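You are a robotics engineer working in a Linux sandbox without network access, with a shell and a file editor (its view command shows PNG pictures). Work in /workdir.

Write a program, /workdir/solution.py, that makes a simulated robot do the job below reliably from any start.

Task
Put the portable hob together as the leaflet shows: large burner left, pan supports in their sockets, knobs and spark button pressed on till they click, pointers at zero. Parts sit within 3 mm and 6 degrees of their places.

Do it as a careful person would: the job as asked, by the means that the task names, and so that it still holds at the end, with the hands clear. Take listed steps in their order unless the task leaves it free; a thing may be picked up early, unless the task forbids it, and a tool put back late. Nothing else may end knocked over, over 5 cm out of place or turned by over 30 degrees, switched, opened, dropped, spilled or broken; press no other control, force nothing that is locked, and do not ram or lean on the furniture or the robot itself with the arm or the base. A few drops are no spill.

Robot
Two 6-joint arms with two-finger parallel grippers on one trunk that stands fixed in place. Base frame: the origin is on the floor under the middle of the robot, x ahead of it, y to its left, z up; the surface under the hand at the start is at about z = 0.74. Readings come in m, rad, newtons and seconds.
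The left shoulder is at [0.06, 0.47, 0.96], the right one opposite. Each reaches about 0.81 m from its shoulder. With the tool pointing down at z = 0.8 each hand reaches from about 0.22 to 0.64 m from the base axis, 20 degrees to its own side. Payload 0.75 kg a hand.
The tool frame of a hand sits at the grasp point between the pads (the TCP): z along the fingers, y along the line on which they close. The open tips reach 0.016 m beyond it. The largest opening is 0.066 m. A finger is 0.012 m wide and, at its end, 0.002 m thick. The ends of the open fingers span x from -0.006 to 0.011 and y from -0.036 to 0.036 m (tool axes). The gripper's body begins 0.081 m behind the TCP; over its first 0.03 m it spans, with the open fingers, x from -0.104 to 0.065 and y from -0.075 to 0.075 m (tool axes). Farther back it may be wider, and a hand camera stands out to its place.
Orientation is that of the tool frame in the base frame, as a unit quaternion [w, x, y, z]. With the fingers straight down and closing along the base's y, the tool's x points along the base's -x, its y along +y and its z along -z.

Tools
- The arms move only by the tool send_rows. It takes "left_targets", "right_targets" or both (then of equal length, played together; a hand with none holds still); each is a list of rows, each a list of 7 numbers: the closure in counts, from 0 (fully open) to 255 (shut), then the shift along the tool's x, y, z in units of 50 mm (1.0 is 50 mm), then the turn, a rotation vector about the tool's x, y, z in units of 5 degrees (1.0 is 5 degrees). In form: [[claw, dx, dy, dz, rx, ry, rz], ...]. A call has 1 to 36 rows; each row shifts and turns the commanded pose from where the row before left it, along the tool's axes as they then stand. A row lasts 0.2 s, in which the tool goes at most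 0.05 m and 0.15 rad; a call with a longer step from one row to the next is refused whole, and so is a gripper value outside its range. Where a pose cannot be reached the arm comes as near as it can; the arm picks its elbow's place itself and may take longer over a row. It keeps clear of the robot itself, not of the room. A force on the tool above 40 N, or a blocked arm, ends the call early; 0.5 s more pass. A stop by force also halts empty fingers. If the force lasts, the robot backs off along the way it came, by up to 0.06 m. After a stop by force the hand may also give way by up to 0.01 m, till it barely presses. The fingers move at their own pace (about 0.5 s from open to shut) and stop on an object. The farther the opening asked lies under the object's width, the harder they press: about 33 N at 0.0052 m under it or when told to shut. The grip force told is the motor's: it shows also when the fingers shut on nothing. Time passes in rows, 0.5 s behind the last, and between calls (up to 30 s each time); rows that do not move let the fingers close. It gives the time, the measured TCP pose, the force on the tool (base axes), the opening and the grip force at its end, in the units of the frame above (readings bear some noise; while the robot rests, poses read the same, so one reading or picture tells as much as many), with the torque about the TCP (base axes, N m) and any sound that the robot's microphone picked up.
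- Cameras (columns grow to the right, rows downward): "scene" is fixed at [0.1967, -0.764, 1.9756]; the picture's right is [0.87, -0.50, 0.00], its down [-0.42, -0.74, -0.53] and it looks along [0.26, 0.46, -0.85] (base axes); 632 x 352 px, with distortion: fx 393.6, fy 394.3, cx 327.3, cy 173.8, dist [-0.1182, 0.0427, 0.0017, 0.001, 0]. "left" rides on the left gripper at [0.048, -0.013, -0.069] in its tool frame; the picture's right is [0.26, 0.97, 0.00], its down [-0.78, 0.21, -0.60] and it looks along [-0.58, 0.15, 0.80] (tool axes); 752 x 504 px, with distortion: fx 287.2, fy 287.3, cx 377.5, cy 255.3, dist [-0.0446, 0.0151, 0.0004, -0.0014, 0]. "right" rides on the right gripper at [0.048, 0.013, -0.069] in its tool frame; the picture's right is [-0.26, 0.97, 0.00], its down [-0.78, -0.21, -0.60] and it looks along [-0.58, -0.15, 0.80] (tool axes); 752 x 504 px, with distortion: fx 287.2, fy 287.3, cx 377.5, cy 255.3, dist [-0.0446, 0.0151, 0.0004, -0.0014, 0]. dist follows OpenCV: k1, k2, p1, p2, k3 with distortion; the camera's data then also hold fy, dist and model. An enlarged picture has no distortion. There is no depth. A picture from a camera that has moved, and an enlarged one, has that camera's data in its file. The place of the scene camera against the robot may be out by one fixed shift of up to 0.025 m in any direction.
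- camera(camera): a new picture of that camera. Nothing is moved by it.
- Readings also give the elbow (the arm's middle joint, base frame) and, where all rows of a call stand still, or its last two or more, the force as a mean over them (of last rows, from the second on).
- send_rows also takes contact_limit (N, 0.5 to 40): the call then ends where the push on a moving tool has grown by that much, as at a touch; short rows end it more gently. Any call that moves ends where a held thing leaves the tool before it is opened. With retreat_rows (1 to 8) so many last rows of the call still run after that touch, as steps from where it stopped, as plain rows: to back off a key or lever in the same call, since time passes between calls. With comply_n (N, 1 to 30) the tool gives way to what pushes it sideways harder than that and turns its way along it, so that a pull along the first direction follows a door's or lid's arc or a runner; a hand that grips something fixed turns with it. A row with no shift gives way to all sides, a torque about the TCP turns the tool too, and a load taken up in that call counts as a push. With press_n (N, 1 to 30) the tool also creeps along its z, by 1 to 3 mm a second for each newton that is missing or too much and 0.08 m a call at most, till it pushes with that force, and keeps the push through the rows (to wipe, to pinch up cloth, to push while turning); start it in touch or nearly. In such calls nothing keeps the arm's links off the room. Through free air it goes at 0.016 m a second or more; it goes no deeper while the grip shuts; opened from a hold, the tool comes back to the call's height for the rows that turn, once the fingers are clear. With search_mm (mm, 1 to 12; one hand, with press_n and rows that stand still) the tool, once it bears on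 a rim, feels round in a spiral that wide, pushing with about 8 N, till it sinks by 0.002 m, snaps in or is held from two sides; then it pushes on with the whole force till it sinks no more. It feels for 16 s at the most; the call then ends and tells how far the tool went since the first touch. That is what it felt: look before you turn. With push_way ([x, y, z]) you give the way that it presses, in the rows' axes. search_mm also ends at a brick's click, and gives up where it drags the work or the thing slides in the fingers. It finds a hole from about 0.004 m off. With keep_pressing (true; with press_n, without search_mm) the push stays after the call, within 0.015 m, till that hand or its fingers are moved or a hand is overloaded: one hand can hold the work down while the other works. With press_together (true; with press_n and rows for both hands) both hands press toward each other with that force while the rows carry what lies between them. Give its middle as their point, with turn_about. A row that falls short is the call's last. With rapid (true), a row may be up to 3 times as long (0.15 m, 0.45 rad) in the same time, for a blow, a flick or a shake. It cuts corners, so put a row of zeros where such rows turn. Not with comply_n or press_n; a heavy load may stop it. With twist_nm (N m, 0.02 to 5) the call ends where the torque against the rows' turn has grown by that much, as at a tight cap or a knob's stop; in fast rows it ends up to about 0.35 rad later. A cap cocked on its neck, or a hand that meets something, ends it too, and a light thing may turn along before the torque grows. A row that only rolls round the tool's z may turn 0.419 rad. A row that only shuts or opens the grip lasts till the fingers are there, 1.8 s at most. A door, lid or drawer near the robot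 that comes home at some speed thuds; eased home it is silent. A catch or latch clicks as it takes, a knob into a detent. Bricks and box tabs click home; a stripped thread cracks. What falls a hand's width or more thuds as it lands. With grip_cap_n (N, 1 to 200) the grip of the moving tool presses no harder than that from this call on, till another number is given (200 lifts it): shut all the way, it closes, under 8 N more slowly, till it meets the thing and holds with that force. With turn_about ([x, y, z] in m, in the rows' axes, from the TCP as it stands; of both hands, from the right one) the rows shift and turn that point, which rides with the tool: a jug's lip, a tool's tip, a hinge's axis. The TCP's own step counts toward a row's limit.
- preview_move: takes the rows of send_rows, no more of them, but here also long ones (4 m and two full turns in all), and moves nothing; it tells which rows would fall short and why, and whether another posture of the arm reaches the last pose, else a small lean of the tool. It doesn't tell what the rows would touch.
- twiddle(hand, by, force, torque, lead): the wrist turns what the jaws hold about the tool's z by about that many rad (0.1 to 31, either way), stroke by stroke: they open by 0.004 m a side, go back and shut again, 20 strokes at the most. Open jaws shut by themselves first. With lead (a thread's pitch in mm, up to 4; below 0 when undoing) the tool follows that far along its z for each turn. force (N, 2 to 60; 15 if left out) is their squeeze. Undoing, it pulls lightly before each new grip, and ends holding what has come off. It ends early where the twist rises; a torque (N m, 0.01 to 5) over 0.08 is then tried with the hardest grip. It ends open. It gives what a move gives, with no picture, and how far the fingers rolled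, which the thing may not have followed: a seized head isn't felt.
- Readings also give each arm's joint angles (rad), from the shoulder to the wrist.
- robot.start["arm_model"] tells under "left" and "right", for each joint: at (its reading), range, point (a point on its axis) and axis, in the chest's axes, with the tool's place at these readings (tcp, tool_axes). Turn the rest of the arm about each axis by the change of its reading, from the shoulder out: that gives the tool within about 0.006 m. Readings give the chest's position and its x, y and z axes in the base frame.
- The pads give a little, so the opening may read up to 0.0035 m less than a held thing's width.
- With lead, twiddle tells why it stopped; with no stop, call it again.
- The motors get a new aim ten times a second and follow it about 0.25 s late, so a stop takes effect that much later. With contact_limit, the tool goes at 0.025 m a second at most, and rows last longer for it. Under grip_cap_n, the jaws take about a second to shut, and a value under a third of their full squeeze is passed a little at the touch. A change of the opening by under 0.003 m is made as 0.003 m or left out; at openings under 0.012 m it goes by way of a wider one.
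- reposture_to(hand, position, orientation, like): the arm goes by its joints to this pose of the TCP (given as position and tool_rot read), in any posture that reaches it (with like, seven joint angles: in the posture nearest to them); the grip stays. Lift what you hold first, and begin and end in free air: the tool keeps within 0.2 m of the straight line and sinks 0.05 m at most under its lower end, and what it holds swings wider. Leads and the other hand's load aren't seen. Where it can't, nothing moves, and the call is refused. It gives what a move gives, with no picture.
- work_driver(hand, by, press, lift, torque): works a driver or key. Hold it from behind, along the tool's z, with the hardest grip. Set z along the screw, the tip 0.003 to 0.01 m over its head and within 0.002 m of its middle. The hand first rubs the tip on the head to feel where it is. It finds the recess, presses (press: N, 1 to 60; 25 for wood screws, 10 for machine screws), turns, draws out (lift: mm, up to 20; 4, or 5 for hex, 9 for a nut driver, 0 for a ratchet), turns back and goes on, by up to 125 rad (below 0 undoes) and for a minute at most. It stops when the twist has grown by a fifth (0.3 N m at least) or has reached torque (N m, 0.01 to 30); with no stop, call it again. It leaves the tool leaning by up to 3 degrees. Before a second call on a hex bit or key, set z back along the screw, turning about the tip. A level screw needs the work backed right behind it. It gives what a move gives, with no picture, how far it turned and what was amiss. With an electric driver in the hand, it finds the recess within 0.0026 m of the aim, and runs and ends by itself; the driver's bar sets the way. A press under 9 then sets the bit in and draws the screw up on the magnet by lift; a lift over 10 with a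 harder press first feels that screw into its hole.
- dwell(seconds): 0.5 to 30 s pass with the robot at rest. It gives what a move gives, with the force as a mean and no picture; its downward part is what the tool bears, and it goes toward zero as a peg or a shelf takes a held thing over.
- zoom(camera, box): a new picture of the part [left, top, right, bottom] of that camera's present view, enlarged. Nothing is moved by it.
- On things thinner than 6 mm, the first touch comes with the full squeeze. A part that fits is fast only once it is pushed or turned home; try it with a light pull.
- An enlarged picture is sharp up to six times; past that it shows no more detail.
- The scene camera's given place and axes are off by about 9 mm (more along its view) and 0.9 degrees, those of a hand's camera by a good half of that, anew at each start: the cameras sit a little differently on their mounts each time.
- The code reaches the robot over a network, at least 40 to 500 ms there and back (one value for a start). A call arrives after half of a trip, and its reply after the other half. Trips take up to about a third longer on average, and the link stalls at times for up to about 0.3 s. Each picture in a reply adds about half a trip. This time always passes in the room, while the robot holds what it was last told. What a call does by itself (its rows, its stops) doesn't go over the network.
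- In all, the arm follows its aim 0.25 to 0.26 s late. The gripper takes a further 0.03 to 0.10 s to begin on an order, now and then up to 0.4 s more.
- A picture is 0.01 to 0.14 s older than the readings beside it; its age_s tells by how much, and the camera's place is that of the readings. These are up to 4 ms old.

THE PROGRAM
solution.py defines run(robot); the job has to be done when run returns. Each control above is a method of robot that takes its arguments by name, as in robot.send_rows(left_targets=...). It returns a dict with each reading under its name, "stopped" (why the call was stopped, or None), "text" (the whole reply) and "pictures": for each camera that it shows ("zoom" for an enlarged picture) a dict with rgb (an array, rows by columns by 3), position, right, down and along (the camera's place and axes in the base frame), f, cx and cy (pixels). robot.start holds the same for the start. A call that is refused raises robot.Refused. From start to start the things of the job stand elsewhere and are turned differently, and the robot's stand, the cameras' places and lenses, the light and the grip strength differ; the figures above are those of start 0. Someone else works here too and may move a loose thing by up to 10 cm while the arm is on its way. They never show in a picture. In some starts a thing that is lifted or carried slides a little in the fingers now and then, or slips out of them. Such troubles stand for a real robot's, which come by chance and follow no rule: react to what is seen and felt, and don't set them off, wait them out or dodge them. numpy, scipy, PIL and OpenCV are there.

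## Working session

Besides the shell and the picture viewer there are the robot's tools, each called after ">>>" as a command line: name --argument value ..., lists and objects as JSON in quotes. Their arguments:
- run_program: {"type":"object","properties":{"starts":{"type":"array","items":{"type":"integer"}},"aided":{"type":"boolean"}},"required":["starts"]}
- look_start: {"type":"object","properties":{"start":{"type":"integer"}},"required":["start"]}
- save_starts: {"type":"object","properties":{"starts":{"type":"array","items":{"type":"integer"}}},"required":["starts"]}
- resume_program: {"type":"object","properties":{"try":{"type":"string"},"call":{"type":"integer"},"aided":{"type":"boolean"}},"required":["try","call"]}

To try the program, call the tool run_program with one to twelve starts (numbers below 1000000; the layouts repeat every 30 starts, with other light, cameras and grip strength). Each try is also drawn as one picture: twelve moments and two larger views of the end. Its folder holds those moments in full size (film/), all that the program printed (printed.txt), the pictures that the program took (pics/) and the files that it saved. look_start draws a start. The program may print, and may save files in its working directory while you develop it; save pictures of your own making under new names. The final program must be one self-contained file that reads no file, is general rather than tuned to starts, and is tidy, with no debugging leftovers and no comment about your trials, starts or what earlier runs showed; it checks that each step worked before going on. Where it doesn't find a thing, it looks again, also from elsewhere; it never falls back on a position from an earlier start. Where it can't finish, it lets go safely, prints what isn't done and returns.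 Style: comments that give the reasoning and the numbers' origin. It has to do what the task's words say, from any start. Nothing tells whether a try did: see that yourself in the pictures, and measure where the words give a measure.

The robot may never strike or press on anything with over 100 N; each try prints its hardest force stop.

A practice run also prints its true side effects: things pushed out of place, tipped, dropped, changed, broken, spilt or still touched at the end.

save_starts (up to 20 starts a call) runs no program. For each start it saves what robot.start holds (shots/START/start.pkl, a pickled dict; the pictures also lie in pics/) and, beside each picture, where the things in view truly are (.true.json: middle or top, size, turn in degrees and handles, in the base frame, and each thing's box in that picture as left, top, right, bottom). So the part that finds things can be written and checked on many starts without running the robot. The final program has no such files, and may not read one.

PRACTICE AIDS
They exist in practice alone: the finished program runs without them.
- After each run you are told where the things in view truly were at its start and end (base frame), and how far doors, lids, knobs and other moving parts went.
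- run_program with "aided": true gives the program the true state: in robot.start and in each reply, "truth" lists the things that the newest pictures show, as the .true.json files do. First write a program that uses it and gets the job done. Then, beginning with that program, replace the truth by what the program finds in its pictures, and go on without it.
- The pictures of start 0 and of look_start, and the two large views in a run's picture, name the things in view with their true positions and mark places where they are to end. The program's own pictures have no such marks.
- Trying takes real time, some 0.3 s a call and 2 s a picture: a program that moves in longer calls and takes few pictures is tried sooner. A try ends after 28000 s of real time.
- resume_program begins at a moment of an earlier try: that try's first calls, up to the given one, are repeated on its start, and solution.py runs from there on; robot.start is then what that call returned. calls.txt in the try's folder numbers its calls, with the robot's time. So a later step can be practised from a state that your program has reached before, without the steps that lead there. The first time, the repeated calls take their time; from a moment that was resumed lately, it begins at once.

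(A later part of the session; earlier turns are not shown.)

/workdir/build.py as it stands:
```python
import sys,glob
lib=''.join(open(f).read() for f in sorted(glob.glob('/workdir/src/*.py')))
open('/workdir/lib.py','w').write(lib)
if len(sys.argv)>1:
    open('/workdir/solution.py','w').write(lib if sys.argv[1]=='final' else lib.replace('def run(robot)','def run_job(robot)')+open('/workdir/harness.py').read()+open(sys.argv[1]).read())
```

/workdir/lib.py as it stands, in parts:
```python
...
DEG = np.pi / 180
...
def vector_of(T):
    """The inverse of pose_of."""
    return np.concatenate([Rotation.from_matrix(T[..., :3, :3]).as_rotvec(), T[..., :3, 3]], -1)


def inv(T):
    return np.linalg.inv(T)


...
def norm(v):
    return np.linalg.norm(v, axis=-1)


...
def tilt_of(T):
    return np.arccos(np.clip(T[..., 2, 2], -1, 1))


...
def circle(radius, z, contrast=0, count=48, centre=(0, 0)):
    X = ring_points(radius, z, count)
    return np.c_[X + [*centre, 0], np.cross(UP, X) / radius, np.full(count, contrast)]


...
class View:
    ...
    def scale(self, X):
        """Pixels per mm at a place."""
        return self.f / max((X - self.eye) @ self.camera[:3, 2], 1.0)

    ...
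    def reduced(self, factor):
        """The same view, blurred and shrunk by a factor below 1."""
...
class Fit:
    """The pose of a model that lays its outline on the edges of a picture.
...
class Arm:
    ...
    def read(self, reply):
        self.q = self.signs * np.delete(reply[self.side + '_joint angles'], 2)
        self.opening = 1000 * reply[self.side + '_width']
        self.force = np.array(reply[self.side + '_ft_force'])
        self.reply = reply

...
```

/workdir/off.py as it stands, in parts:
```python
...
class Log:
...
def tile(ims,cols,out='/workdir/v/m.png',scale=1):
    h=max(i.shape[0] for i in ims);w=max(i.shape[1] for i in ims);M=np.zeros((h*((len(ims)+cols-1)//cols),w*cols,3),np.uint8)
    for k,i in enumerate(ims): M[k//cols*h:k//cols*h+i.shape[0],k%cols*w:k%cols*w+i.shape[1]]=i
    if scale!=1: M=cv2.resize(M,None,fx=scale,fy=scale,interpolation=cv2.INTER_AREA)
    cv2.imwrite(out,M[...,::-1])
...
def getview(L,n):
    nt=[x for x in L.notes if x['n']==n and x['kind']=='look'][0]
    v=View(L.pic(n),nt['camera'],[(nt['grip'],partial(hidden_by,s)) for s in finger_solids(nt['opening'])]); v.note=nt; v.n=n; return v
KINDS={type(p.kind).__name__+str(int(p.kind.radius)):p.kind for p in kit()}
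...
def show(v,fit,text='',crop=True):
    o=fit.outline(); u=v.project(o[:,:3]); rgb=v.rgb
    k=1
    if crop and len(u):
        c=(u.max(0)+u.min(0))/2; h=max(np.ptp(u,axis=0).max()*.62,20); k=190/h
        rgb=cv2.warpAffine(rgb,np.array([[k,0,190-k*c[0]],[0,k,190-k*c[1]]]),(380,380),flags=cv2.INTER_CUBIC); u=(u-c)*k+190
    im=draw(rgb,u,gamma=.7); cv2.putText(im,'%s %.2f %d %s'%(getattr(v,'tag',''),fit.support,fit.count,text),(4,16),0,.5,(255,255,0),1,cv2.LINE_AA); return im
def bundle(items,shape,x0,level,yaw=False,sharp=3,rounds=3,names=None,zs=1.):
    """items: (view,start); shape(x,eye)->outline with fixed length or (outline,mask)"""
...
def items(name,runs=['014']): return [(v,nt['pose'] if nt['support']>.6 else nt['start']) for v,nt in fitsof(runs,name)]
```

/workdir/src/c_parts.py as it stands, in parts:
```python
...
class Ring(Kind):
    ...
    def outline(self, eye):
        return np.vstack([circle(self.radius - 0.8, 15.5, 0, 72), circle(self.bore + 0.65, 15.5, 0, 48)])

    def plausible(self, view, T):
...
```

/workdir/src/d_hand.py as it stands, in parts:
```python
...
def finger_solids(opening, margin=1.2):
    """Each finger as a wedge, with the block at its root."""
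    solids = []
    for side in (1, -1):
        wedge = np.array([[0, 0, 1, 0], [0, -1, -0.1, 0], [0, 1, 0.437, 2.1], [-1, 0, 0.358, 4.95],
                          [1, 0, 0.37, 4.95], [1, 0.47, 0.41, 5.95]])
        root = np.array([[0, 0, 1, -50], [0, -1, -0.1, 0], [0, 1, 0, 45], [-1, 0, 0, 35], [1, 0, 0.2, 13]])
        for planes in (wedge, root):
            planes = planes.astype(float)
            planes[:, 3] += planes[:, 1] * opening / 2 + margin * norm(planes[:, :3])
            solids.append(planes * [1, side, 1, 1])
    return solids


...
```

View /workdir/v/m.png

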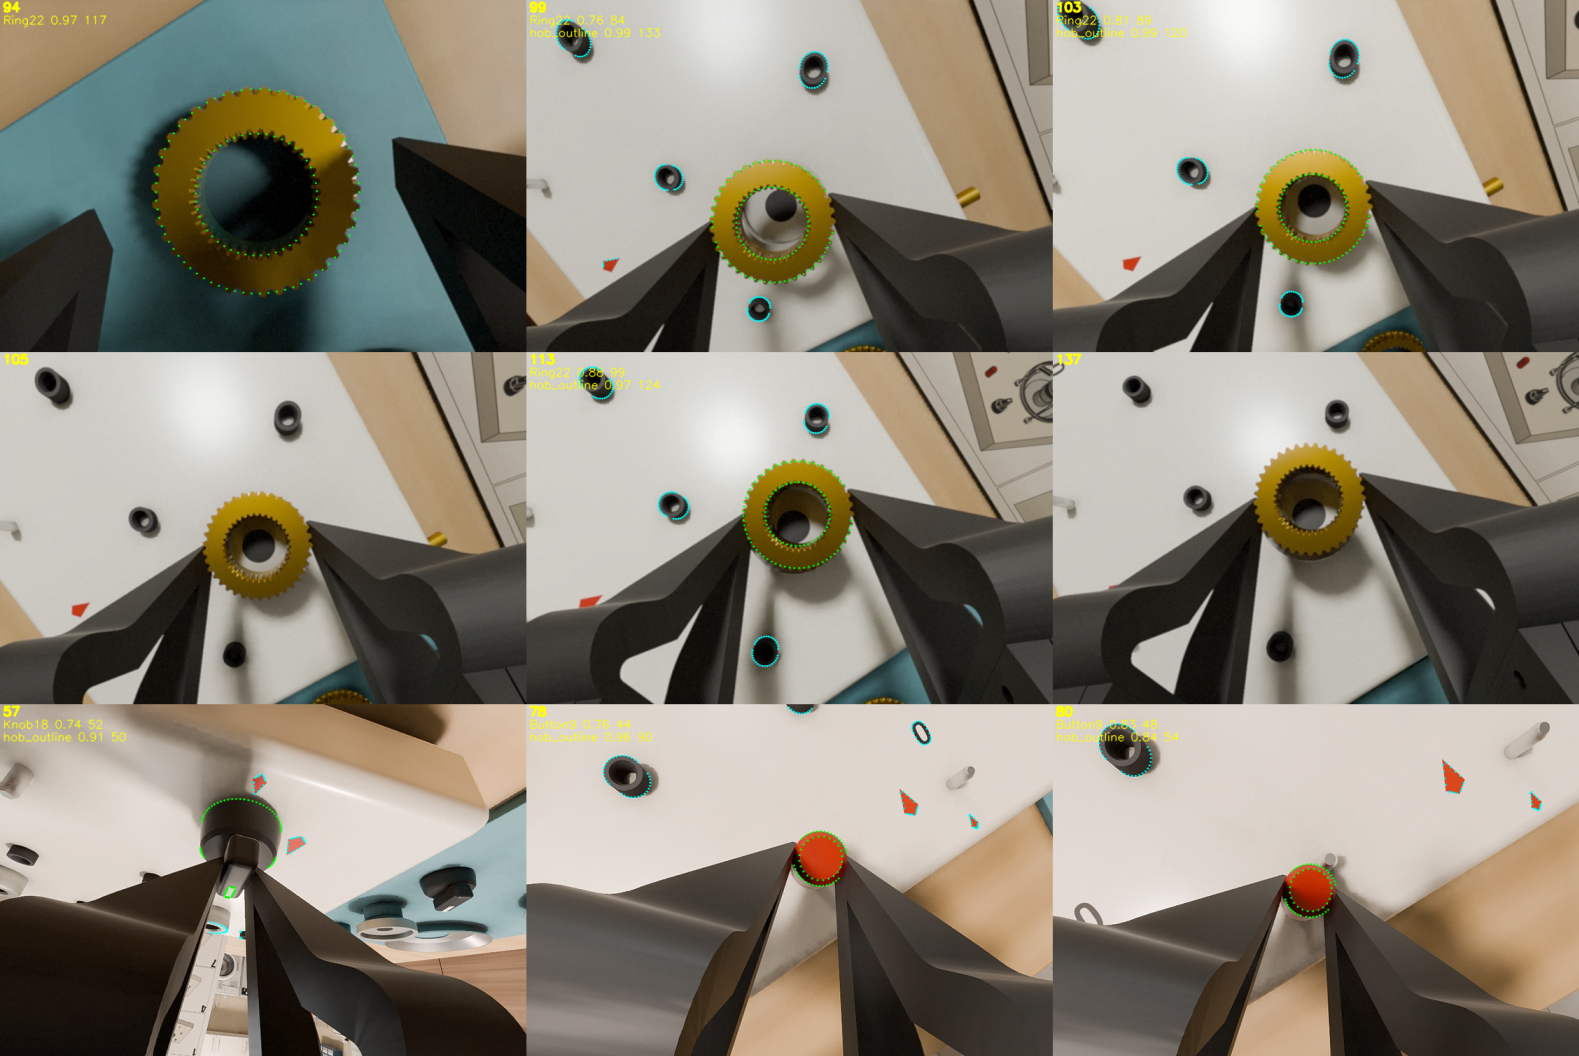

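```bash
cd /workdir && python - <<'EOF'
from off import *
L=Log('015_start2')
print(L.by[99][3].keys()); print(L.by[99][3]['truth'])
for n in (97,98,100): print(n,str(L.by[n][3].get('truth'))[:300])
L=Log('015_start1'); print(L.by[85][3]['text']); print({k:v for k,v in L.by[85][3].items() if k not in('text','truth')}); print(L.by[86][1:3], L.by[86][3]['text'])
L=Log('015_start3'); print({k:v for k,v in L.by[59][3].items() if k not in('truth',)})
EOF
```

```text
dict_keys(['stopped', 'text', '1.41 times; it has an f, cx and cy of its own', 'truth', 'pictures'])
[{'name': 'portable hob', 'centre': [0.558, -0.109, 0.776], 'size': [0.37, 0.258, 0.073], 'yaw': -89.0, 'tilt': 0, 'foot_top_z': [0.74, 0.813]}, {'name': 'drip liner', 'centre': [0.459, 0.292, 0.755], 'size': [0.116, 0.113, 0.014], 'yaw': -86.0, 'tilt': 0, 'foot_top_z': [0.748, 0.762]}, {'name': 'large burner head', 'centre': [0.582, 0.175, 0.765], 'size': [0.058, 0.058, 0.033], 'yaw': -86.0, 'tilt': 0, 'foot_top_z': [0.749, 0.782]}, {'name': 'large flame ring', 'centre': [0.567, -0.358, 0.756], 'size': [0.058, 0.058, 0.016], 'yaw': -90.0, 'tilt': 0, 'foot_top_z': [0.748, 0.764]}, {'name': 'large burner cap', 'centre': [0.479, -0.358, 0.754], 'size': [0.058, 0.058, 0.013], 'yaw': -90.0, 'tilt': 0, 'foot_top_z': [0.748, 0.761]}, {'name': 'pan support', 'centre': [0.442, -0.482, 0.779], 'size': [0.142, 0.142, 0.062], 'yaw': -90.0, 'tilt': 0, 'foot_top_z': [0.748, 0.81]}, {'name': 'drip liner', 'centre': [0.619, 0.302, 0.755], 'size': [0.116, 0.113, 0.014], 'yaw': -86.0, 'tilt': 0, 'foot_top_z': [0.748, 0.762]}, {'name': 'small burner head', 'centre': [0.586, -0.198, 0.814], 'size': [0.044, 0.044, 0.033], 'yaw': -104.0, 'tilt': 0, 'foot_top_z': [0.798, 0.831]}, {'name': 'small flame ring', 'centre': [0.583, -0.2, 0.86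], 'size': [0.044, 0.044, 0.016], 'yaw': 176.0, 'tilt': 0, 'foot_top_z': [0.852, 0.868]}, {'name': 'small burner cap', 'centre': [0.649, -0.358, 0.754], 'size': [0.044, 0.044, 0.013], 'yaw': -90.0, 'tilt': 0, 'foot_top_z': [0.748, 0.761]}, {'name': 'pan support', 'centre': [0.612, -0.482, 0.779], 'size': [0.142, 0.142, 0.062], 'yaw': -90.0, 'tilt': 0, 'foot_top_z': [0.748, 0.81]}, {'name': 'hob knob', 'centre': [0.507, 0.165, 0.761], 'size': [0.036, 0.034, 0.027], 'yaw': -61.0, 'tilt': 0, 'foot_top_z': [0.748, 0.775]}, {'name': 'hob knob', 'centre': [0.412, 0.159, 0.761], 'size': [0.036, 0.034, 0.027], 'yaw': -126.0, 'tilt': 0, 'foot_top_z': [0.748, 0.775]}, {'name': 'spark button', 'centre': [0.457, 0.202, 0.757], 'size': [0.018, 0.018, 0.018], 'yaw': -176.0, 'tilt': 0, 'foot_top_z': [0.748, 0.766]}, {'name': 'portable hob leaflet', 'centre': [0.841, -0.184, 0.873], 'size': [0.42, 0.193, 0.265], 'yaw': -91.0, 'tilt': 0, 'foot_top_z': [0.74, 1.005]}, {'name': 'pan support board', 'centre': [0.527, -0.44, 0.744], 'size': [0.25, 0.335, 0.008], 'yaw': -90.0, 'tilt': 0, 'foot_top_z': [0.74, 0.748]}]
97 [{'name': 'portable hob', 'centre': [0.558, -0.109, 0.776], 'size': [0.37, 0.258, 0.073], 'yaw': -89.0, 'tilt': 0, 'foot_top_z': [0.74, 0.813]}, {'name': 'drip liner', 'centre': [0.459, 0.292, 0.755], 'size': [0.116, 0.113, 0.014], 'yaw': -86.0, 'tilt': 0, 'foot_top_z': [0.748, 0.762]}, {'name': 'la
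98 [{'name': 'portable hob', 'centre': [0.558, -0.109, 0.776], 'size': [0.37, 0.258, 0.073], 'yaw': -89.0, 'tilt': 0, 'foot_top_z': [0.74, 0.813]}, {'name': 'drip liner', 'centre': [0.459, 0.292, 0.755], 'size': [0.116, 0.113, 0.014], 'yaw': -86.0, 'tilt': 0, 'foot_top_z': [0.748, 0.762]}, {'name': 'la
100 [{'name': 'portable hob', 'centre': [0.558, -0.109, 0.776], 'size': [0.37, 0.258, 0.073], 'yaw': -89.0, 'tilt': 0, 'foot_top_z': [0.74, 0.813]}, {'name': 'drip liner', 'centre': [0.459, 0.292, 0.755], 'size': [0.116, 0.113, 0.014], 'yaw': -86.0, 'tilt': 0, 'foot_top_z': [0.748, 0.762]}, {'name': 'la
time_s: 240.0
left_position: [0.3214, 0.4303, 1.0472]
left_tool_rot: [0.05, -0.016, 0.998, 0.015]
left_ft_force: [0.7, 0.0, 0.6]
left_mean force: [2.54, -0.4, 0.5]
left_ft_torque: [-0.05, 0.07, 0.0]
left_width: 0.066
left_grasp_force: 0.1
left_joint angles: [0.188, -0.372, 0.0, 1.995, -0.051, 1.429, 0.225]
left_elbow: [0.0072, 0.4801, 1.2611]
right_position: [0.564, -0.3667, 0.7819]
right_tool_rot: [-0.125, 0.818, 0.538, 0.161]
right_ft_force: [-2.1, -0.4, -0.5]
right_mean force: [7.38, 0.51, -3.97]
right_ft_torque: [0.0, -0.12, -0.07]
right_width: 0.0
right_grasp_force: 16.8
right_joint angles: [0.059, 0.714, 0.0, 1.511, 0.525, 0.827, 1.695]
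right_elbow: [0.3011, -0.4558, 1.148]
right joints allow a turn about the tool's z of: [1.222, -4.712]
chest position: [-0.0, -0.0, 0.9601]
chest axes: [[1.0, 0.0, 0.0], [0.0, 1.0, 0.0], [0.0, 0.0, 1.0]]
stopped in row 5 (right hand): the held thing left the tool; the commanded pose is now the measured one
{'stopped': 'stopped in row 5 (right hand): the held thing left the tool; the commanded pose is now the measured one', 'time_s': 240.0, 'left_position': [0.3214, 0.4303, 1.0472], 'left_tool_rot': [0.05, -0.016, 0.998, 0.015], 'left_ft_force': [0.7, 0.0, 0.6], 'left_mean force': [2.54, -0.4, 0.5], 'left_ft_torque': [-0.05, 0.07, 0.0], 'left_width': 0.066, 'left_grasp_force': 0.1, 'left_joint angles': [0.188, -0.372, 0.0, 1.995, -0.051, 1.429, 0.225], 'left_elbow': [0.0072, 0.4801, 1.2611], 'right_position': [0.564, -0.3667, 0.7819], 'right_tool_rot': [-0.125, 0.818, 0.538, 0.161], 'right_ft_force': [-2.1, -0.4, -0.5], 'right_mean force': [7.38, 0.51, -3.97], 'right_ft_torque': [0.0, -0.12, -0.07], 'right_width': 0.0, 'right_grasp_force': 16.8, 'right_joint angles': [0.059, 0.714, 0.0, 1.511, 0.525, 0.827, 1.695], 'right_elbow': [0.3011, -0.4558, 1.148], "right joints allow a turn about the tool's z of": [1.222, -4.712], 'chest position': [-0.0, -0.0, 0.9601], 'chest axes': [[1.0, 0.0, 0.0], [0.0, 1.0, 0.0], [0.0, 0.0, 1.0]], 'stopped in row 5 (right hand)': 'the held thing left the tool; the commanded pose is now the measured one', 'pictures': {}}
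('reposture_to', {'hand': 'right', 'position': [0.5641809449271501, -0.3664221980853925, 0.7820426305798905], 'orientation': [np.float64(-0.12506450095466248), np.float64(0.8182303227541811), np.float64(0.5377460553081204), np.float64(0.16027223567139076)], 'like': [0.059, 0.714, 0.0, 1.511, 0.525, 0.827, 1.695]}) time_s: 240.8
left_position: [0.3214, 0.4303, 1.0471]
left_tool_rot: [0.05, -0.016, 0.998, 0.015]
left_ft_force: [1.2, 0.1, 0.4]
left_ft_torque: [-0.02, 0.09, 0.01]
left_width: 0.066
left_grasp_force: 0.0
left_joint angles: [0.188, -0.372, 0.0, 1.995, -0.051, 1.428, 0.225]
left_elbow: [0.0072, 0.4801, 1.2611]
right_position: [0.5625, -0.3667, 0.779]
right_tool_rot: [-0.126, 0.819, 0.538, 0.157]
right_ft_force: [0.8, 0.0, 1.3]
right_ft_torque: [0.02, 0.05, 0.01]
right_width: 0.0
right_grasp_force: 16.4
right_joint angles: [0.059, 0.719, 0.0, 1.511, 0.524, 0.827, 1.695]
right_elbow: [0.3021, -0.4561, 1.1471]
chest position: [-0.0, -0.0, 0.9601]
chest axes: [[1.0, 0.0, 0.0], [0.0, 1.0, 0.0], [0.0, 0.0, 1.0]]
{'stopped': None, 'text': "time_s: 167.2\nleft_position: [0.4779, -0.0164, 0.8389]\nleft_tool_rot: [0.276, 0.004, 0.96, 0.05]\nleft_ft_force: [-1.4, 4.7, 15.9]\nleft_mean force: [1.27, -1.17, 17.07]\nleft_ft_torque: [-0.34, -0.25, -0.14]\nleft_width: 0.0109\nleft_grasp_force: 33.3\nleft_joint angles: [1.018, 1.114, 0.0, 0.564, -0.55, 1.279, 1.121]\nleft_elbow: [0.2149, 0.2189, 1.039]\nright_position: [0.3359, -0.4219, 1.0479]\nright_tool_rot: [0.059, 0.002, 0.998, 0.002]\nright_ft_force: [0.8, 0.8, -0.6]\nright_mean force: [1.36, 0.46, 0.1]\nright_ft_torque: [-0.06, 0.07, -0.02]\nright_width: 0.066\nright_grasp_force: 0.1\nright_joint angles: [0.185, -0.335, 0.0, 1.962, -0.017, 1.4, 0.19]\nright_elbow: [0.018, -0.4781, 1.263]\nleft joints allow a turn about the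 tool's z of: [4.189, -1.92]\nchest position: [-0.0001, 0.0, 0.96]\nchest axes: [[1.0, 0.0, 0.0002], [0.0, 1.0, 0.0001], [-0.0002, -0.0001, 1.0]]\nheard: snap", 'time_s': 167.2, 'left_position': [0.4779, -0.0164, 0.8389], 'left_tool_rot': [0.276, 0.004, 0.96, 0.05], 'left_ft_force': [-1.4, 4.7, 15.9], 'left_mean force': [1.27, -1.17, 17.07], 'left_ft_torque': [-0.34, -0.25, -0.14], 'left_width': 0.0109, 'left_grasp_force': 33.3, 'left_joint angles': [1.018, 1.114, 0.0, 0.564, -0.55, 1.279, 1.121], 'left_elbow': [0.2149, 0.2189, 1.039], 'right_position': [0.3359, -0.4219, 1.0479], 'right_tool_rot': [0.059, 0.002, 0.998, 0.002], 'right_ft_force': [0.8, 0.8, -0.6], 'right_mean force': [1.36, 0.46, 0.1], 'right_ft_torque': [-0.06, 0.07, -0.02], 'right_width': 0.066, 'right_grasp_force': 0.1, 'right_joint angles': [0.185, -0.335, 0.0, 1.962, -0.017, 1.4, 0.19], 'right_elbow': [0.018, -0.4781, 1.263], "left joints allow a turn about the tool's z of": [4.189, -1.92], 'chest position': [-0.0001, 0.0, 0.96], 'chest axes': [[1.0, 0.0, 0.0002], [0.0, 1.0, 0.0001], [-0.0002, -0.0001, 1.0]], 'heard': 'snap', 'pictures': {}}
```

```bash
cd /workdir && cat > tr.py <<'EOF'
"""python tr.py RUN a:b name name.. : truth at pictures"""
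import sys
from off import *
L=Log(sys.argv[1]); lo,hi=map(int,sys.argv[2].split(':'))
for n in sorted(L.file):
    if lo<=n<=hi:
        print(n,' | '.join('%s %s t%s y%d z%s'%(t['name'][:14],[round(1e3*v) for v in t['centre'][:2]],t['tilt'],t['yaw'],[round(1e3*v) for v in t['foot_top_z']]) for t in L.by[n][3]['truth'] if any(k in t['name'] for k in sys.argv[3:]) and 'board' not in t['name']))
EOF
python tr.py 015_start2 90:160 "small flame" "small burner"; python tr.py 015_start2 53:70 "small burner h"; python tr.py 015_start3 51:112 "spark" "knob" | cut -c1-200 | sed -n '1,8p;20,30p'
```

```text
90 small burner h [586, -198] t0 y-104 z[798, 831] | small flame ri [402, -358] t0 y-90 z[748, 764] | small burner c [649, -358] t0 y-90 z[748, 761]
92 small burner h [586, -198] t0 y-104 z[798, 831] | small flame ri [402, -358] t0 y-90 z[748, 764] | small burner c [649, -358] t0 y-90 z[748, 761]
94 small burner h [586, -198] t0 y-104 z[798, 831] | small flame ri [402, -358] t0 y-90 z[748, 764] | small burner c [649, -358] t0 y-90 z[748, 761]
99 small burner h [586, -198] t0 y-104 z[798, 831] | small flame ri [583, -200] t0 y176 z[852, 868] | small burner c [649, -358] t0 y-90 z[748, 761]
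101 small burner h [586, -198] t0 y-104 z[798, 831] | small flame ri [586, -200] t2 y176 z[842, 861] | small burner c [649, -358] t0 y-90 z[748, 761]
103 small burner h [586, -198] t0 y-104 z[798, 831] | small flame ri [586, -198] t4 y176 z[832, 853] | small burner c [649, -358] t0 y-90 z[748, 761]
105 small burner h [586, -198] t0 y-104 z[798, 831] | small flame ri [587, -198] t6 y176 z[824, 847] | small burner c [649, -358] t0 y-90 z[748, 761]
107 small burner h [586, -198] t0 y-104 z[798, 831] | small flame ri [587, -198] t8 y176 z[846, 871] | small burner c [649, -358] t0 y-90 z[748, 761]
109 small burner h [586, -198] t0 y-104 z[798, 831] | small flame ri [586, -197] t17 y175 z[834, 866] | small burner c [649, -358] t0 y-90 z[748, 761]
111 small burner h [586, -198] t0 y-104 z[798, 831] | small flame ri [586, -199] t16 y174 z[827, 860] | small burner c [649, -358] t0 y-90 z[748, 761]
113 small burner h [586, -199] t0 y-104 z[798, 831] | small flame ri [589, -197] t15 y174 z[821, 853] | small burner c [649, -358] t0 y-90 z[748, 761]
115 small burner h [585, -199] t0 y-104 z[798, 831] | small flame ri [587, -198] t17 y174 z[841, 874] | small burner c [649, -358] t0 y-90 z[748, 761]
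117 small burner h [585, -199] t0 y-104 z[798, 831] | small flame ri [586, -198] t9 y175 z[838, 863] | small burner c [649, -358] t0 y-90 z[748, 761]
119 small burner h [585, -199] t0 y-104 z[798, 831] | small flame ri [586, -198] t14 y174 z[828, 858] | small burner c [649, -358] t0 y-90 z[748, 761]
121 small burner h [586, -199] t0 y-104 z[798, 831] | small flame ri [589, -196] t17 y174 z[820, 854] | small burner c [649, -358] t0 y-90 z[748, 761]
123 small burner h [586, -199] t0 y-104 z[798, 831] | small flame ri [589, -196] t18 y174 z[841, 876] | small burner c [649, -358] t0 y-90 z[748, 761]
125 small burner h [586, -199] t0 y-104 z[798, 831] | small flame ri [585, -197] t17 y174 z[833, 866] | small burner c [649, -358] t0 y-90 z[748, 761]
127 small burner h [586, -199] t0 y-104 z[798, 831] | small flame ri [588, -201] t15 y174 z[827, 858] | small burner c [649, -358] t0 y-90 z[748, 761]
129 small burner h [586, -199] t0 y-104 z[798, 831] | small flame ri [588, -197] t12 y173 z[822, 851] | small burner c [649, -358] t0 y-90 z[748, 761]
131 small burner h [586, -199] t0 y-104 z[798, 831] | small flame ri [589, -197] t14 y173 z[844, 874] | small burner c [649, -358] t0 y-90 z[748, 761]
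133 small burner h [586, -199] t0 y-104 z[798, 831] | small flame ri [585, -198] t12 y174 z[836, 865] | small burner c [649, -358] t0 y-90 z[748, 761]
135 small burner h [586, -199] t0 y-104 z[798, 831] | small flame ri [586, -198] t14 y174 z[826, 856] | small burner c [649, -358] t0 y-90 z[748, 761]
137 small burner h [587, -198] t2 y-105 z[797, 832] | small flame ri [590, -195] t13 y174 z[823, 852] | small burner c [649, -358] t0 y-90 z[748, 761]
139 small burner h [586, -198] t0 y-105 z[798, 831] | small flame ri [592, -195] t14 y174 z[843, 874] | small burner c [649, -358] t0 y-90 z[748, 761]
143 small burner h [585, -198] t0 y-104 z[798, 831] | small flame ri [589, -196] t21 y174 z[819, 856] | small burner c [649, -358] t0 y-90 z[748, 761]
145 small burner h [585, -198] t0 y-104 z[798, 831] | small flame ri [589, -196] t21 y174 z[819, 856] | small burner c [649, -358] t0 y-90 z[748, 761]
150 small burner h [585, -198] t0 y-104 z[798, 831] | small flame ri [589, -196] t21 y174 z[819, 856] | small burner c [586, -197] t0 y-73 z[868, 881]
152 small burner h [585, -198] t0 y-104 z[798, 831] | small flame ri [589, -196] t21 y174 z[819, 856] | small burner c [586, -199] t1 y-73 z[856, 870]
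154 small burner h [585, -198] t0 y-104 z[798, 831] | small flame ri [589, -196] t20 y174 z[819, 855] | small burner c [585, -199] t1 y-73 z[846, 859]
156 small burner h [585, -198] t0 y-104 z[798, 831] | small flame ri [586, -199] t0 y176 z[825, 841] | small burner c [587, -199] t1 y-73 z[836, 849]
159 small burner h [585, -198] t0 y-104 z[798, 831] | small flame ri [585, -198] t0 y177 z[825, 841] | small burner c [586, -198] t0 y-72 z[835, 848]
53 small burner h [580, -18] t0 y-115 z[838, 871]
55 small burner h [584, -19] t0 y-114 z[827, 861]
57 small burner h [582, -17] t0 y-114 z[811, 845]
59 small burner h [585, -20] t4 y-114 z[809, 846]
61 small burner h [585, -20] t3 y-114 z[836, 872]
63 small burner h [586, -17] t0 y-114 z[830, 863]
65 small burner h [584, -18] t0 y-114 z[820, 853]
67 small burner h [583, -19] t0 y-114 z[798, 831]
70 small burner h [583, -19] t0 y-114 z[798, 831]
51 hob knob [518, 179] t0 y-62 z[748, 775] | hob knob [473, -23] t1 y-88 z[839, 867] | spark button [469, 216] t0 y-177 z[748, 766]
53 hob knob [518, 179] t0 y-62 z[748, 775] | hob knob [475, -18] t1 y-88 z[820, 847] | spark button [469, 216] t0 y-177 z[748, 766]
55 hob knob [518, 179] t0 y-62 z[748, 775] | hob knob [474, -20] t0 y-88 z[814, 841] | spark button [469, 216] t0 y-177 z[748, 766]
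57 hob knob [518, 179] t0 y-62 z[748, 775] | hob knob [475, -20] t0 y-88 z[800, 827] | spark button [469, 216] t0 y-177 z[748, 766]
65 hob knob [518, 179] t0 y-62 z[748, 775] | hob knob [475, -20] t0 y-88 z[799, 826] | spark button [469, 216] t0 y-177 z[748, 766]
67 hob knob [518, 179] t0 y-62 z[748, 775] | hob knob [475, -20] t0 y-88 z[799, 826] | spark button [469, 216] t0 y-177 z[748, 766]
69 hob knob [518, 179] t0 y-62 z[748, 775] | hob knob [475, -20] t0 y-88 z[799, 826] | spark button [469, 216] t0 y-177 z[748, 766]
74 hob knob [518, 179] t0 y-62 z[748, 775] | hob knob [475, -20] t0 y-88 z[799, 826] | spark button [481, -105] t1 y85 z[836, 855]
98 hob knob [518, 179] t0 y-62 z[748, 775] | hob knob [475, -20] t0 y-88 z[799, 826] | spark button [472, -103] t12 y84 z[830, 853]
100 hob knob [518, 179] t0 y-62 z[748, 775] | hob knob [475, -20] t0 y-88 z[799, 826] | spark button [478, -109] t0 y83 z[823, 842]
102 hob knob [518, 179] t0 y-62 z[748, 775] | hob knob [475, -20] t0 y-88 z[799, 826] | spark button [478, -110] t0 y83 z[814, 832]
104 hob knob [518, 179] t0 y-62 z[748, 775] | hob knob [475, -20] t0 y-88 z[799, 826] | spark button [478, -110] t1 y84 z[800, 818]
112 hob knob [518, 179] t0 y-62 z[748, 775] | hob knob [475, -20] t0 y-88 z[799, 826] | spark button [478, -110] t0 y80 z[799, 817]
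```

```bash
cd /workdir && python - <<'EOF'
def cut(a,b,new=''):
    global s
    i=s.index(a); j=s.index(b,i) if b else len(s); s=s[:i]+new+s[j:]
p='src/d_hand.py'; s=open(p).read()
s=s.replace('''            planes = planes.astype(float)
''','''            planes = np.vstack([planes, [0, 0, -1, 62.0]])          # cut off before the camera
''')
open(p,'w').write(s)
EOF
python build.py; cat > e5.py <<'EOF'
from off import *
ims=[]
for name,R,B in (('Ring29',29,19),('Ring22',22,12)):
    def shape(x,eye):
        low=circle(x[2],x[3],0,48); X=low[:,:3]; top=X+(eye-X)*((16-X[:,2:])/(eye[2]-X[:,2:]))
        o=np.vstack([circle(x[0],15.5,0,72),circle(x[1],15.5,0,48),low]); return o,np.r_[np.ones(120,bool),norm(top[:,:2])<B-1]
    x,vf=bundle(items(name,['014']),shape,[R-.8,B+.65,B,0],748,sharp=1.6,names='R bore low z')
    ims+=[show(v,f) for v,f in vf[:5]]
tile(ims,5,scale=.85)
EOF
python e5.py
```

```text
R=28.34 bore=19.69 low=19.88 z=-0.01 | views 10 med 0.44 sup [0.55 0.63 0.75] z sd 0.58
R=21.38 bore=12.78 low=13.50 z=-0.88 | views 10 med 0.38 sup [0.61 0.72 0.84] z sd 0.33
```

View /workdir/v/m.png

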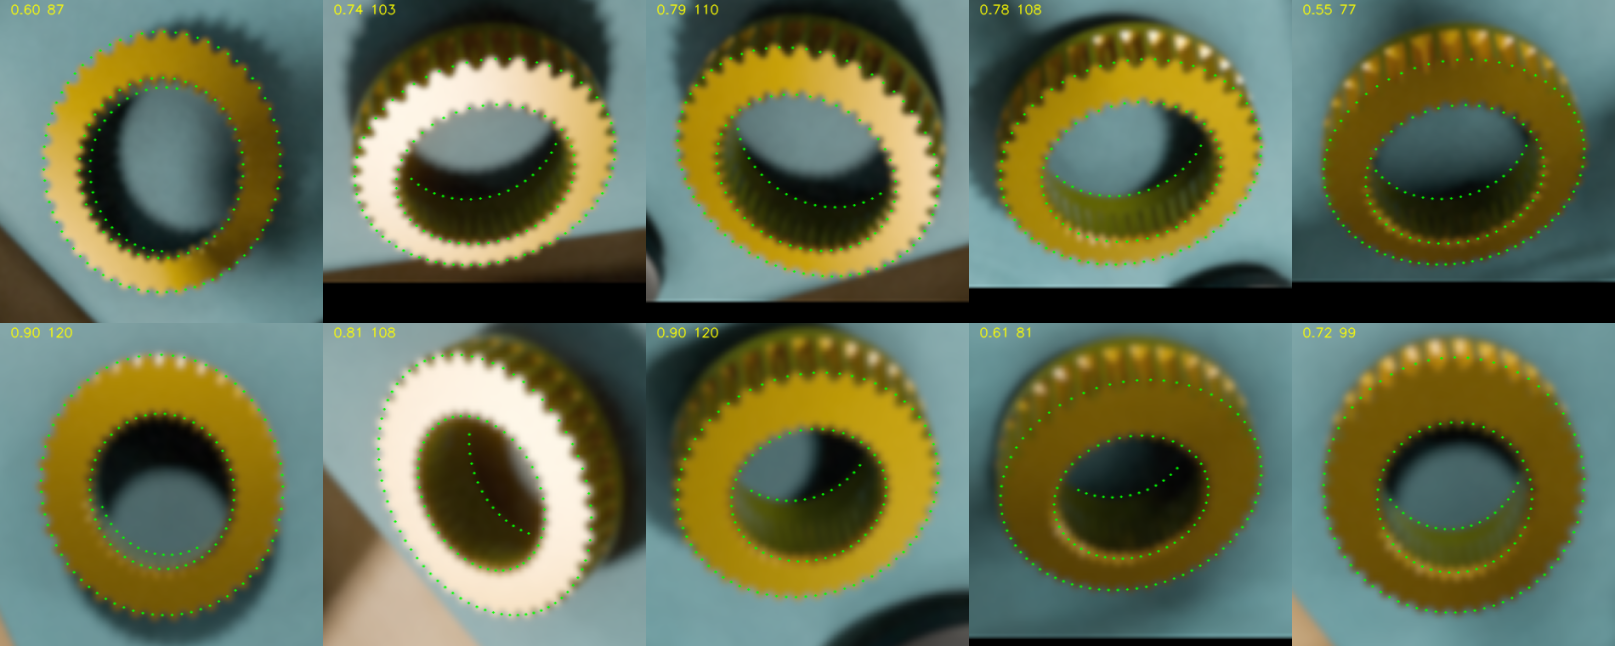

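```bash
cd /workdir && python - <<'EOF'
def cut(a,b,new=''):
    global s
    i=s.index(a); j=s.index(b,i) if b else len(s); s=s[:i]+new+s[j:]
p='src/c_parts.py'; s=open(p).read()
s=s.replace('''        return np.vstack([circle(self.radius - 0.8, 15.5, 0, 72), circle(self.bore + 0.65, 15.5, 0, 48)])
''','''        foot = circle(self.bore + 1, 0, 0, 48)
        foot = foot[norm(foot[:, :2] + (eye[:2] - foot[:, :2]) * 16 / eye[2]) < self.bore - 0.5]       # seen through the bore
        return np.vstack([circle(self.radius - 0.7, 15.5, 0, 72), circle(self.bore + 0.7, 15.5, 0, 48), foot])
''')
open(p,'w').write(s)
EOF
python build.py; cat > e6.py <<'EOF'
from off import *
import sys
TN={'Ring22':'small flame','Ring29':'large flame','Head22':'small burner head','Head29':'large burner head','Cap22':'small burner cap','Cap29':'large burner cap','Knob18':'hob knob','Button9':'spark','Liner57':'drip liner','Support71':'pan support'}
for d in sorted(glob.glob('runs/'+sys.argv[1]+'*')):
    L=Log(d); held=None; last=-9
    for nt in L.notes:
        if nt['kind']=='look' and nt['held'] is not None:
            n=nt['n']; f=[x for x in L.notes if x['n']==n and x['kind']=='fit' and 'hob' not in x['name']]
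            if not f: continue
            name=f[0]['name']; k=KINDS[name]; v=getview(L,n); G=nt['grip']
            if n-last>3: held=nt['held']
            last=n; start=G@held; r=v.reduced(k.sharpest/v.scale(start[:3,3]))
            A=Fit(r,k.outline,start,[.004,.002,.004,1.5,1,1.5],about=G); B=Fit(r,k.outline,start,[.05,.1,.04,1.5,1,1.5],about=G)
            t=min([t for t in L.by[n][3]['truth'] if TN[name] in t['name'] and 'board' not in t['name']],key=lambda t:norm(np.array(t['centre'])*1e3-start[:3,3]))
            use=B.support>A.support+.07
            held=inv(G)@(B if use else A).pose
            print(d[-1],n,name,'true tilt',t['tilt'],'| A %.1f sup %.2f n%d | B %.1f sup %.2f n%d'%(tilt_of(A.pose)/DEG,A.support,A.count,tilt_of(B.pose)/DEG,B.support,B.count),'USE B' if use else '',np.round(vector_of(inv(A.frame)@B.frame)[:3]/DEG,1),np.round(held[:3,3],1))
EOF
python e6.py 015
```

```text
0 55 Liner57 true tilt 3 | A 0.9 sup 0.56 n60 | B 2.5 sup 0.84 n87 USE B [0.7 0.3 1.8] [-2.3 31.1 41. ]
0 57 Liner57 true tilt 2 | A 1.7 sup 0.79 n82 | B 1.7 sup 0.78 n81  [ 0. -0.  0.] [-2.3 31.  40.9]
0 59 Liner57 true tilt 2 | A 1.6 sup 0.82 n85 | B 1.0 sup 0.50 n51  [-0.5 -0.8 -0.2] [-2.3 30.9 40.9]
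0 61 Liner57 true tilt 1 | A 1.1 sup 0.64 n67 | B 1.1 sup 0.62 n65  [-0. -0.  0.] [-2.3 31.3 41.1]
0 78 Liner57 true tilt 2 | A 0.6 sup 0.58 n67 | B 1.9 sup 0.90 n102 USE B [-0.1 -0.1  1.9] [  2.  -31.3  41.3]
0 80 Liner57 true tilt 1 | A 0.6 sup 0.87 n98 | B 0.6 sup 0.87 n98  [-0.  0.  0.] [  2.  -31.3  41.2]
0 82 Liner57 true tilt 0 | A 0.3 sup 0.87 n98 | B 0.3 sup 0.87 n98  [ 0. -0. -0.] [  2.  -31.3  41.2]
0 84 Liner57 true tilt 0 | A 1.0 sup 0.73 n83 | B 1.1 sup 0.74 n84  [0.1 0.  0.1] [  2.2 -31.4  40.6]
0 98 Support71 true tilt 1 | A 0.3 sup 0.55 n28 | B 1.7 sup 0.57 n29  [ 1.5 -0.2  0.3] [16.  -0.5 67.1]
0 111 Support71 true tilt 1 | A 0.3 sup 0.71 n34 | B 0.4 sup 0.71 n35  [ 0.  -0.1 -0. ] [24.1 -0.6 63.9]
0 113 Support71 true tilt 0 | A 0.2 sup 0.77 n37 | B 0.4 sup 0.82 n40  [ 0.4 -0.2  0. ] [24.  -0.7 63.9]
0 115 Support71 true tilt 1 | A 0.8 sup 0.83 n40 | B 0.6 sup 0.80 n40  [ 0.2 -0.1  0. ] [24.  -0.7 63.9]
0 117 Support71 true tilt 0 | A 0.9 sup 0.69 n34 | B 0.3 sup 0.76 n37  [ 0.8 -0.2  0.1] [24.  -1.2 63.8]
1 68 Head29 true tilt 0 | A 0.1 sup 0.96 n130 | B 0.4 sup 0.96 n130  [-0.  -0.3 -0. ] [-14.6   0.1  24.7]
1 70 Head29 true tilt 1 | A 0.7 sup 0.96 n130 | B 0.9 sup 0.96 n130  [ 0.  -0.3  0. ] [-14.6   0.1  24.7]
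1 72 Head29 true tilt 0 | A 0.3 sup 0.96 n130 | B 0.2 sup 0.96 n130  [ 0.1 -0.3  0. ] [-14.6   0.1  24.6]
1 74 Head29 true tilt 0 | A 0.4 sup 0.94 n128 | B 0.3 sup 0.94 n128  [ 0.  -0.5  0. ] [-14.6   0.1  24.6]
1 98 Cap29 true tilt 0 | A 0.4 sup 1.00 n79 | B 0.1 sup 0.99 n78  [-0.1  0.4 -0. ] [-3.5 -0.1  7.4]
1 100 Cap29 true tilt 0 | A 0.3 sup 0.99 n78 | B 0.2 sup 0.99 n78  [0.  0.5 0. ] [-3.5 -0.1  7.4]
1 102 Cap29 true tilt 0 | A 0.4 sup 1.00 n79 | B 0.1 sup 1.00 n79  [-0.   0.4  0. ] [-3.5 -0.1  7.4]
1 104 Cap29 true tilt 0 | A 0.1 sup 1.00 n79 | B 0.4 sup 1.00 n79  [-0.   0.4 -0. ] [-3.5 -0.1  7.4]
2 53 Head22 true tilt 0 | A 0.4 sup 0.89 n119 | B 0.3 sup 0.89 n119  [0.2 0.2 0.1] [-14.2   0.2  21.3]
2 55 Head22 true tilt 0 | A 0.3 sup 0.92 n123 | B 0.4 sup 0.92 n123  [0.2 0.1 0.1] [-14.2   0.2  21.3]
2 57 Head22 true tilt 0 | A 0.5 sup 0.92 n123 | B 0.5 sup 0.92 n123  [0.3 0.2 0.1] [-14.2   0.1  21.3]
2 59 Head22 true tilt 4 | A 1.2 sup 0.81 n108 | B 4.3 sup 0.94 n128 USE B [-0.1 -5.5 -0.1] [-16.4   0.2  19.4]
2 61 Head22 true tilt 3 | A 3.0 sup 0.93 n126 | B 3.1 sup 0.93 n126  [-0.  -0.1 -0. ] [-16.5   0.2  19.4]
2 63 Head22 true tilt 0 | A 0.4 sup 0.93 n126 | B 0.4 sup 0.93 n126  [-0. -0. -0.] [-16.5   0.2  19.4]
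2 65 Head22 true tilt 0 | A 0.6 sup 0.95 n129 | B 0.5 sup 0.95 n129  [-0.1 -0.1 -0. ] [-16.4   0.2  19.4]
2 67 Head22 true tilt 0 | A 0.4 sup 0.95 n128 | B 0.4 sup 0.95 n128  [ 0.1 -0.2  0. ] [-16.5   0.2  19.4]
2 81 Head22 true tilt 0 | A 0.3 sup 0.98 n131 | B 0.4 sup 0.98 n131  [-0.2  0.6 -0.1] [-14.   -0.1  23.5]
2 83 Head22 true tilt 0 | A 0.3 sup 0.98 n131 | B 0.6 sup 0.98 n131  [-0.3  0.6 -0.1] [-14.   -0.1  23.5]
2 85 Head22 true tilt 0 | A 0.4 sup 0.97 n129 | B 0.9 sup 0.97 n129  [-0.3  0.8 -0.1] [-14.   -0.1  23.5]
2 87 Head22 true tilt 0 | A 0.6 sup 0.81 n108 | B 0.7 sup 0.80 n107  [-0.2  1.2 -0.1] [-14.1  -0.1  23.7]
2 99 Ring22 true tilt 0 | A 0.3 sup 0.75 n101 | B 3.7 sup 0.76 n102  [ 1.5 -3.   0.5] [-4.7  0.3  8.8]
2 101 Ring22 true tilt 2 | A 2.6 sup 0.77 n103 | B 3.1 sup 0.76 n102  [0.6 1.1 0.1] [-4.9  0.2  8.7]
2 103 Ring22 true tilt 4 | A 4.4 sup 0.74 n98 | B 6.8 sup 0.77 n103  [-1.2 -2.6 -0.3] [-4.6  0.4  8.5]
2 105 Ring22 true tilt 6 | A 6.4 sup 0.69 n93 | B 5.9 sup 0.78 n104 USE B [-2.1 -3.9 -0.5] [-5.4  0.4  8.6]
2 107 Ring22 true tilt 8 | A 7.5 sup 0.69 n92 | B 5.0 sup 0.75 n100  [ 3.4 -6.1  1.1] [-5.7  0.5  8.6]
2 109 Ring22 true tilt 17 | A 14.3 sup 0.68 n90 | B 8.3 sup 0.70 n96  [ 3.  -5.1  1. ] [-5.7  0.6  8.5]
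2 111 Ring22 true tilt 16 | A 14.7 sup 0.65 n87 | B 16.2 sup 0.70 n93  [1.5 3.2 0.5] [-5.7  0.5  8.8]
2 113 Ring22 true tilt 15 | A 17.7 sup 0.63 n84 | B 5.1 sup 0.77 n105 USE B [  7.5 -13.1   2.4] [-7.6 -1.1  6.9]
2 115 Ring22 true tilt 17 | A 6.2 sup 0.57 n77 | B 15.8 sup 0.70 n95 USE B [-3.7 11.9 -1.7] [-6.4 -0.5  8.4]
2 117 Ring22 true tilt 9 | A 8.0 sup 0.71 n96 | B 9.1 sup 0.62 n83  [-1.2  0.6 -0.4] [-6.  -0.3  8.6]
2 119 Ring22 true tilt 14 | A 13.0 sup 0.60 n83 | B 3.2 sup 0.83 n114 USE B [  3.5 -15.2   1.1] [-7.6 -0.7  5.1]
2 121 Ring22 true tilt 17 | A 3.1 sup 0.81 n111 | B 2.7 sup 0.78 n109  [1.1 3.1 0.9] [-7.7 -0.9  5.5]
2 123 Ring22 true tilt 18 | A 4.2 sup 0.56 n75 | B 17.8 sup 0.71 n95 USE B [-2.4 16.4 -1. ] [-6.4 -0.7  9.4]
2 125 Ring22 true tilt 17 | A 16.5 sup 0.61 n84 | B 10.3 sup 0.64 n87  [-1.3 -7.7 -0.5] [-6.2 -0.2  8.6]
2 127 Ring22 true tilt 15 | A 14.6 sup 0.69 n94 | B 3.9 sup 0.75 n104  [  2.8 -10.3   0.8] [-6.1 -0.3  8.8]
2 129 Ring22 true tilt 12 | A 16.6 sup 0.70 n95 | B 4.7 sup 0.83 n114 USE B [  2.4 -11.9   0.7] [-7.3 -0.9  6.4]
2 131 Ring22 true tilt 14 | A 6.4 sup 0.61 n85 | B 12.6 sup 0.69 n93 USE B [-2.4  5.7 -1.1] [-7.1 -0.6  8.8]
2 133 Ring22 true tilt 12 | A 11.1 sup 0.49 n66 | B 11.3 sup 0.52 n68  [ -2.4 -20.2  -1.2] [-7.  -0.6  8.2]
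2 135 Ring22 true tilt 14 | A 13.1 sup 0.60 n81 | B 3.0 sup 0.68 n93 USE B [  1.9 -10.5   0.6] [-7.6 -0.3  4.7]
2 137 Ring22 true tilt 13 | A 2.0 sup 0.85 n115 | B 7.8 sup 0.77 n106  [-0.2  7.   0. ] [-7.7 -0.6  4.9]
2 150 Cap22 true tilt 0 | A 0.2 sup 0.99 n74 | B 0.9 sup 0.99 n74  [-0.2 -0.6 -0. ] [-2.6  0.1  6.4]
2 152 Cap22 true tilt 1 | A 0.7 sup 0.95 n71 | B 0.4 sup 0.95 n71  [-0.3 -0.6 -0. ] [-2.5  0.1  6.3]
2 154 Cap22 true tilt 1 | A 0.3 sup 0.92 n69 | B 0.8 sup 0.92 n69  [-0.3  0.5 -0.1] [-2.5  0.1  6.4]
2 156 Cap22 true tilt 1 | A 0.2 sup 1.00 n75 | B 0.9 sup 1.00 n75  [-0.9 -0.1 -0.1] [-2.6  0.1  6.4]
3 51 Knob18 true tilt 1 | A 0.9 sup 0.97 n68 | B 1.8 sup 0.99 n69  [ 0.3  1.1 -0.5] [10.9 -0.2 17.6]
3 53 Knob18 true tilt 1 | A 1.4 sup 1.00 n69 | B 1.3 sup 1.00 n69  [ 0.1 -0.  -0.1] [10.9 -0.2 17.3]
3 55 Knob18 true tilt 0 | A 0.6 sup 0.99 n69 | B 0.6 sup 0.99 n69  [ 0. -0. -0.] [10.9 -0.3 17.4]
3 57 Knob18 true tilt 0 | A 0.2 sup 0.71 n50 | B 1.8 sup 0.74 n52  [ 0.2  1.9 -0.3] [11.  -0.3 17.3]
3 74 Button9 true tilt 1 | A 0.3 sup 0.88 n49 | B 7.8 sup 0.72 n42  [-3.7  6.7 -2.1] [-5.7  0.1  5.9]
3 76 Button9 true tilt 0 | A 0.4 sup 0.89 n50 | B 8.6 sup 0.69 n40  [-3.4  7.6 -1.9] [-5.7  0.1  5.9]
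3 78 Button9 true tilt 0 | A 0.3 sup 0.84 n47 | B 9.3 sup 0.74 n43  [-3.8  7.9 -2.1] [-5.6  0.1  5.8]
3 80 Button9 true tilt 9 | A 8.7 sup 0.96 n54 | B 1.0 sup 0.81 n47  [-3.8  6.6 -2.1] [-5.6  0.1  5.7]
3 82 Button9 true tilt 8 | A 7.8 sup 0.96 n54 | B 7.8 sup 0.96 n54  [0.3 0.2 0.1] [-5.6  0.1  5.9]
3 84 Button9 true tilt 9 | A 8.5 sup 0.98 n56 | B 8.4 sup 0.98 n56  [0.2 0.2 0.1] [-5.6  0.1  5.9]
3 86 Button9 true tilt 8 | A 8.4 sup 0.96 n54 | B 1.6 sup 0.81 n48  [-3.7  7.  -2. ] [-5.6  0.1  5.8]
3 88 Button9 true tilt 8 | A 8.3 sup 0.98 n55 | B 1.2 sup 0.83 n49  [-4.   6.6 -2.2] [-5.6  0.1  5.9]
3 90 Button9 true tilt 7 | A 7.1 sup 0.91 n51 | B 7.2 sup 0.91 n51  [0.2 0.1 0.1] [-5.7  0.1  5.9]
3 92 Button9 true tilt 9 | A 8.6 sup 0.96 n55 | B 8.6 sup 0.96 n55  [0.1 0.1 0.1] [-5.6  0.1  5.9]
3 94 Button9 true tilt 9 | A 8.7 sup 0.96 n54 | B 8.6 sup 0.96 n54  [-0.  0. -0.] [-5.6  0.1  5.9]
3 96 Button9 true tilt 13 | A 7.5 sup 0.68 n39 | B 12.7 sup 0.89 n51 USE B [ 1.  -5.7  0.5] [-6.7 -0.2  4.9]
3 98 Button9 true tilt 12 | A 12.1 sup 0.88 n50 | B 12.4 sup 0.88 n50  [-0.2 -0.5 -0.1] [-6.6 -0.2  4.8]
3 100 Button9 true tilt 0 | A 0.5 sup 0.88 n50 | B 0.2 sup 0.86 n49  [-0.2 -0.4 -0.1] [-6.6 -0.2  4.7]
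3 102 Button9 true tilt 0 | A 0.6 sup 0.86 n49 | B 0.6 sup 0.84 n49  [-0.7 -0.6 -0.4] [-6.6 -0.2  4.7]
3 104 Button9 true tilt 1 | A 1.1 sup 0.86 n49 | B 0.5 sup 0.88 n51  [-0.4 -0.4 -0.3] [-6.6 -0.1  4.6]
3 126 Support71 true tilt 1 | A 0.3 sup 0.73 n96 | B 0.5 sup 0.72 n96  [ 0.1 -0.1  0. ] [12.7 -0.5 66.7]
3 128 Support71 true tilt 1 | A 1.1 sup 0.76 n102 | B 1.0 sup 0.76 n102  [ 0.1 -0.   0. ] [12.6 -0.6 66.7]
3 130 Support71 true tilt 0 | A 0.3 sup 0.75 n101 | B 0.3 sup 0.75 n100  [ 0. -0.  0.] [12.6 -0.6 66.7]
3 132 Support71 true tilt 1 | A 0.7 sup 0.72 n96 | B 0.7 sup 0.72 n96  [ 0. -0.  0.] [12.6 -0.7 66.7]
```

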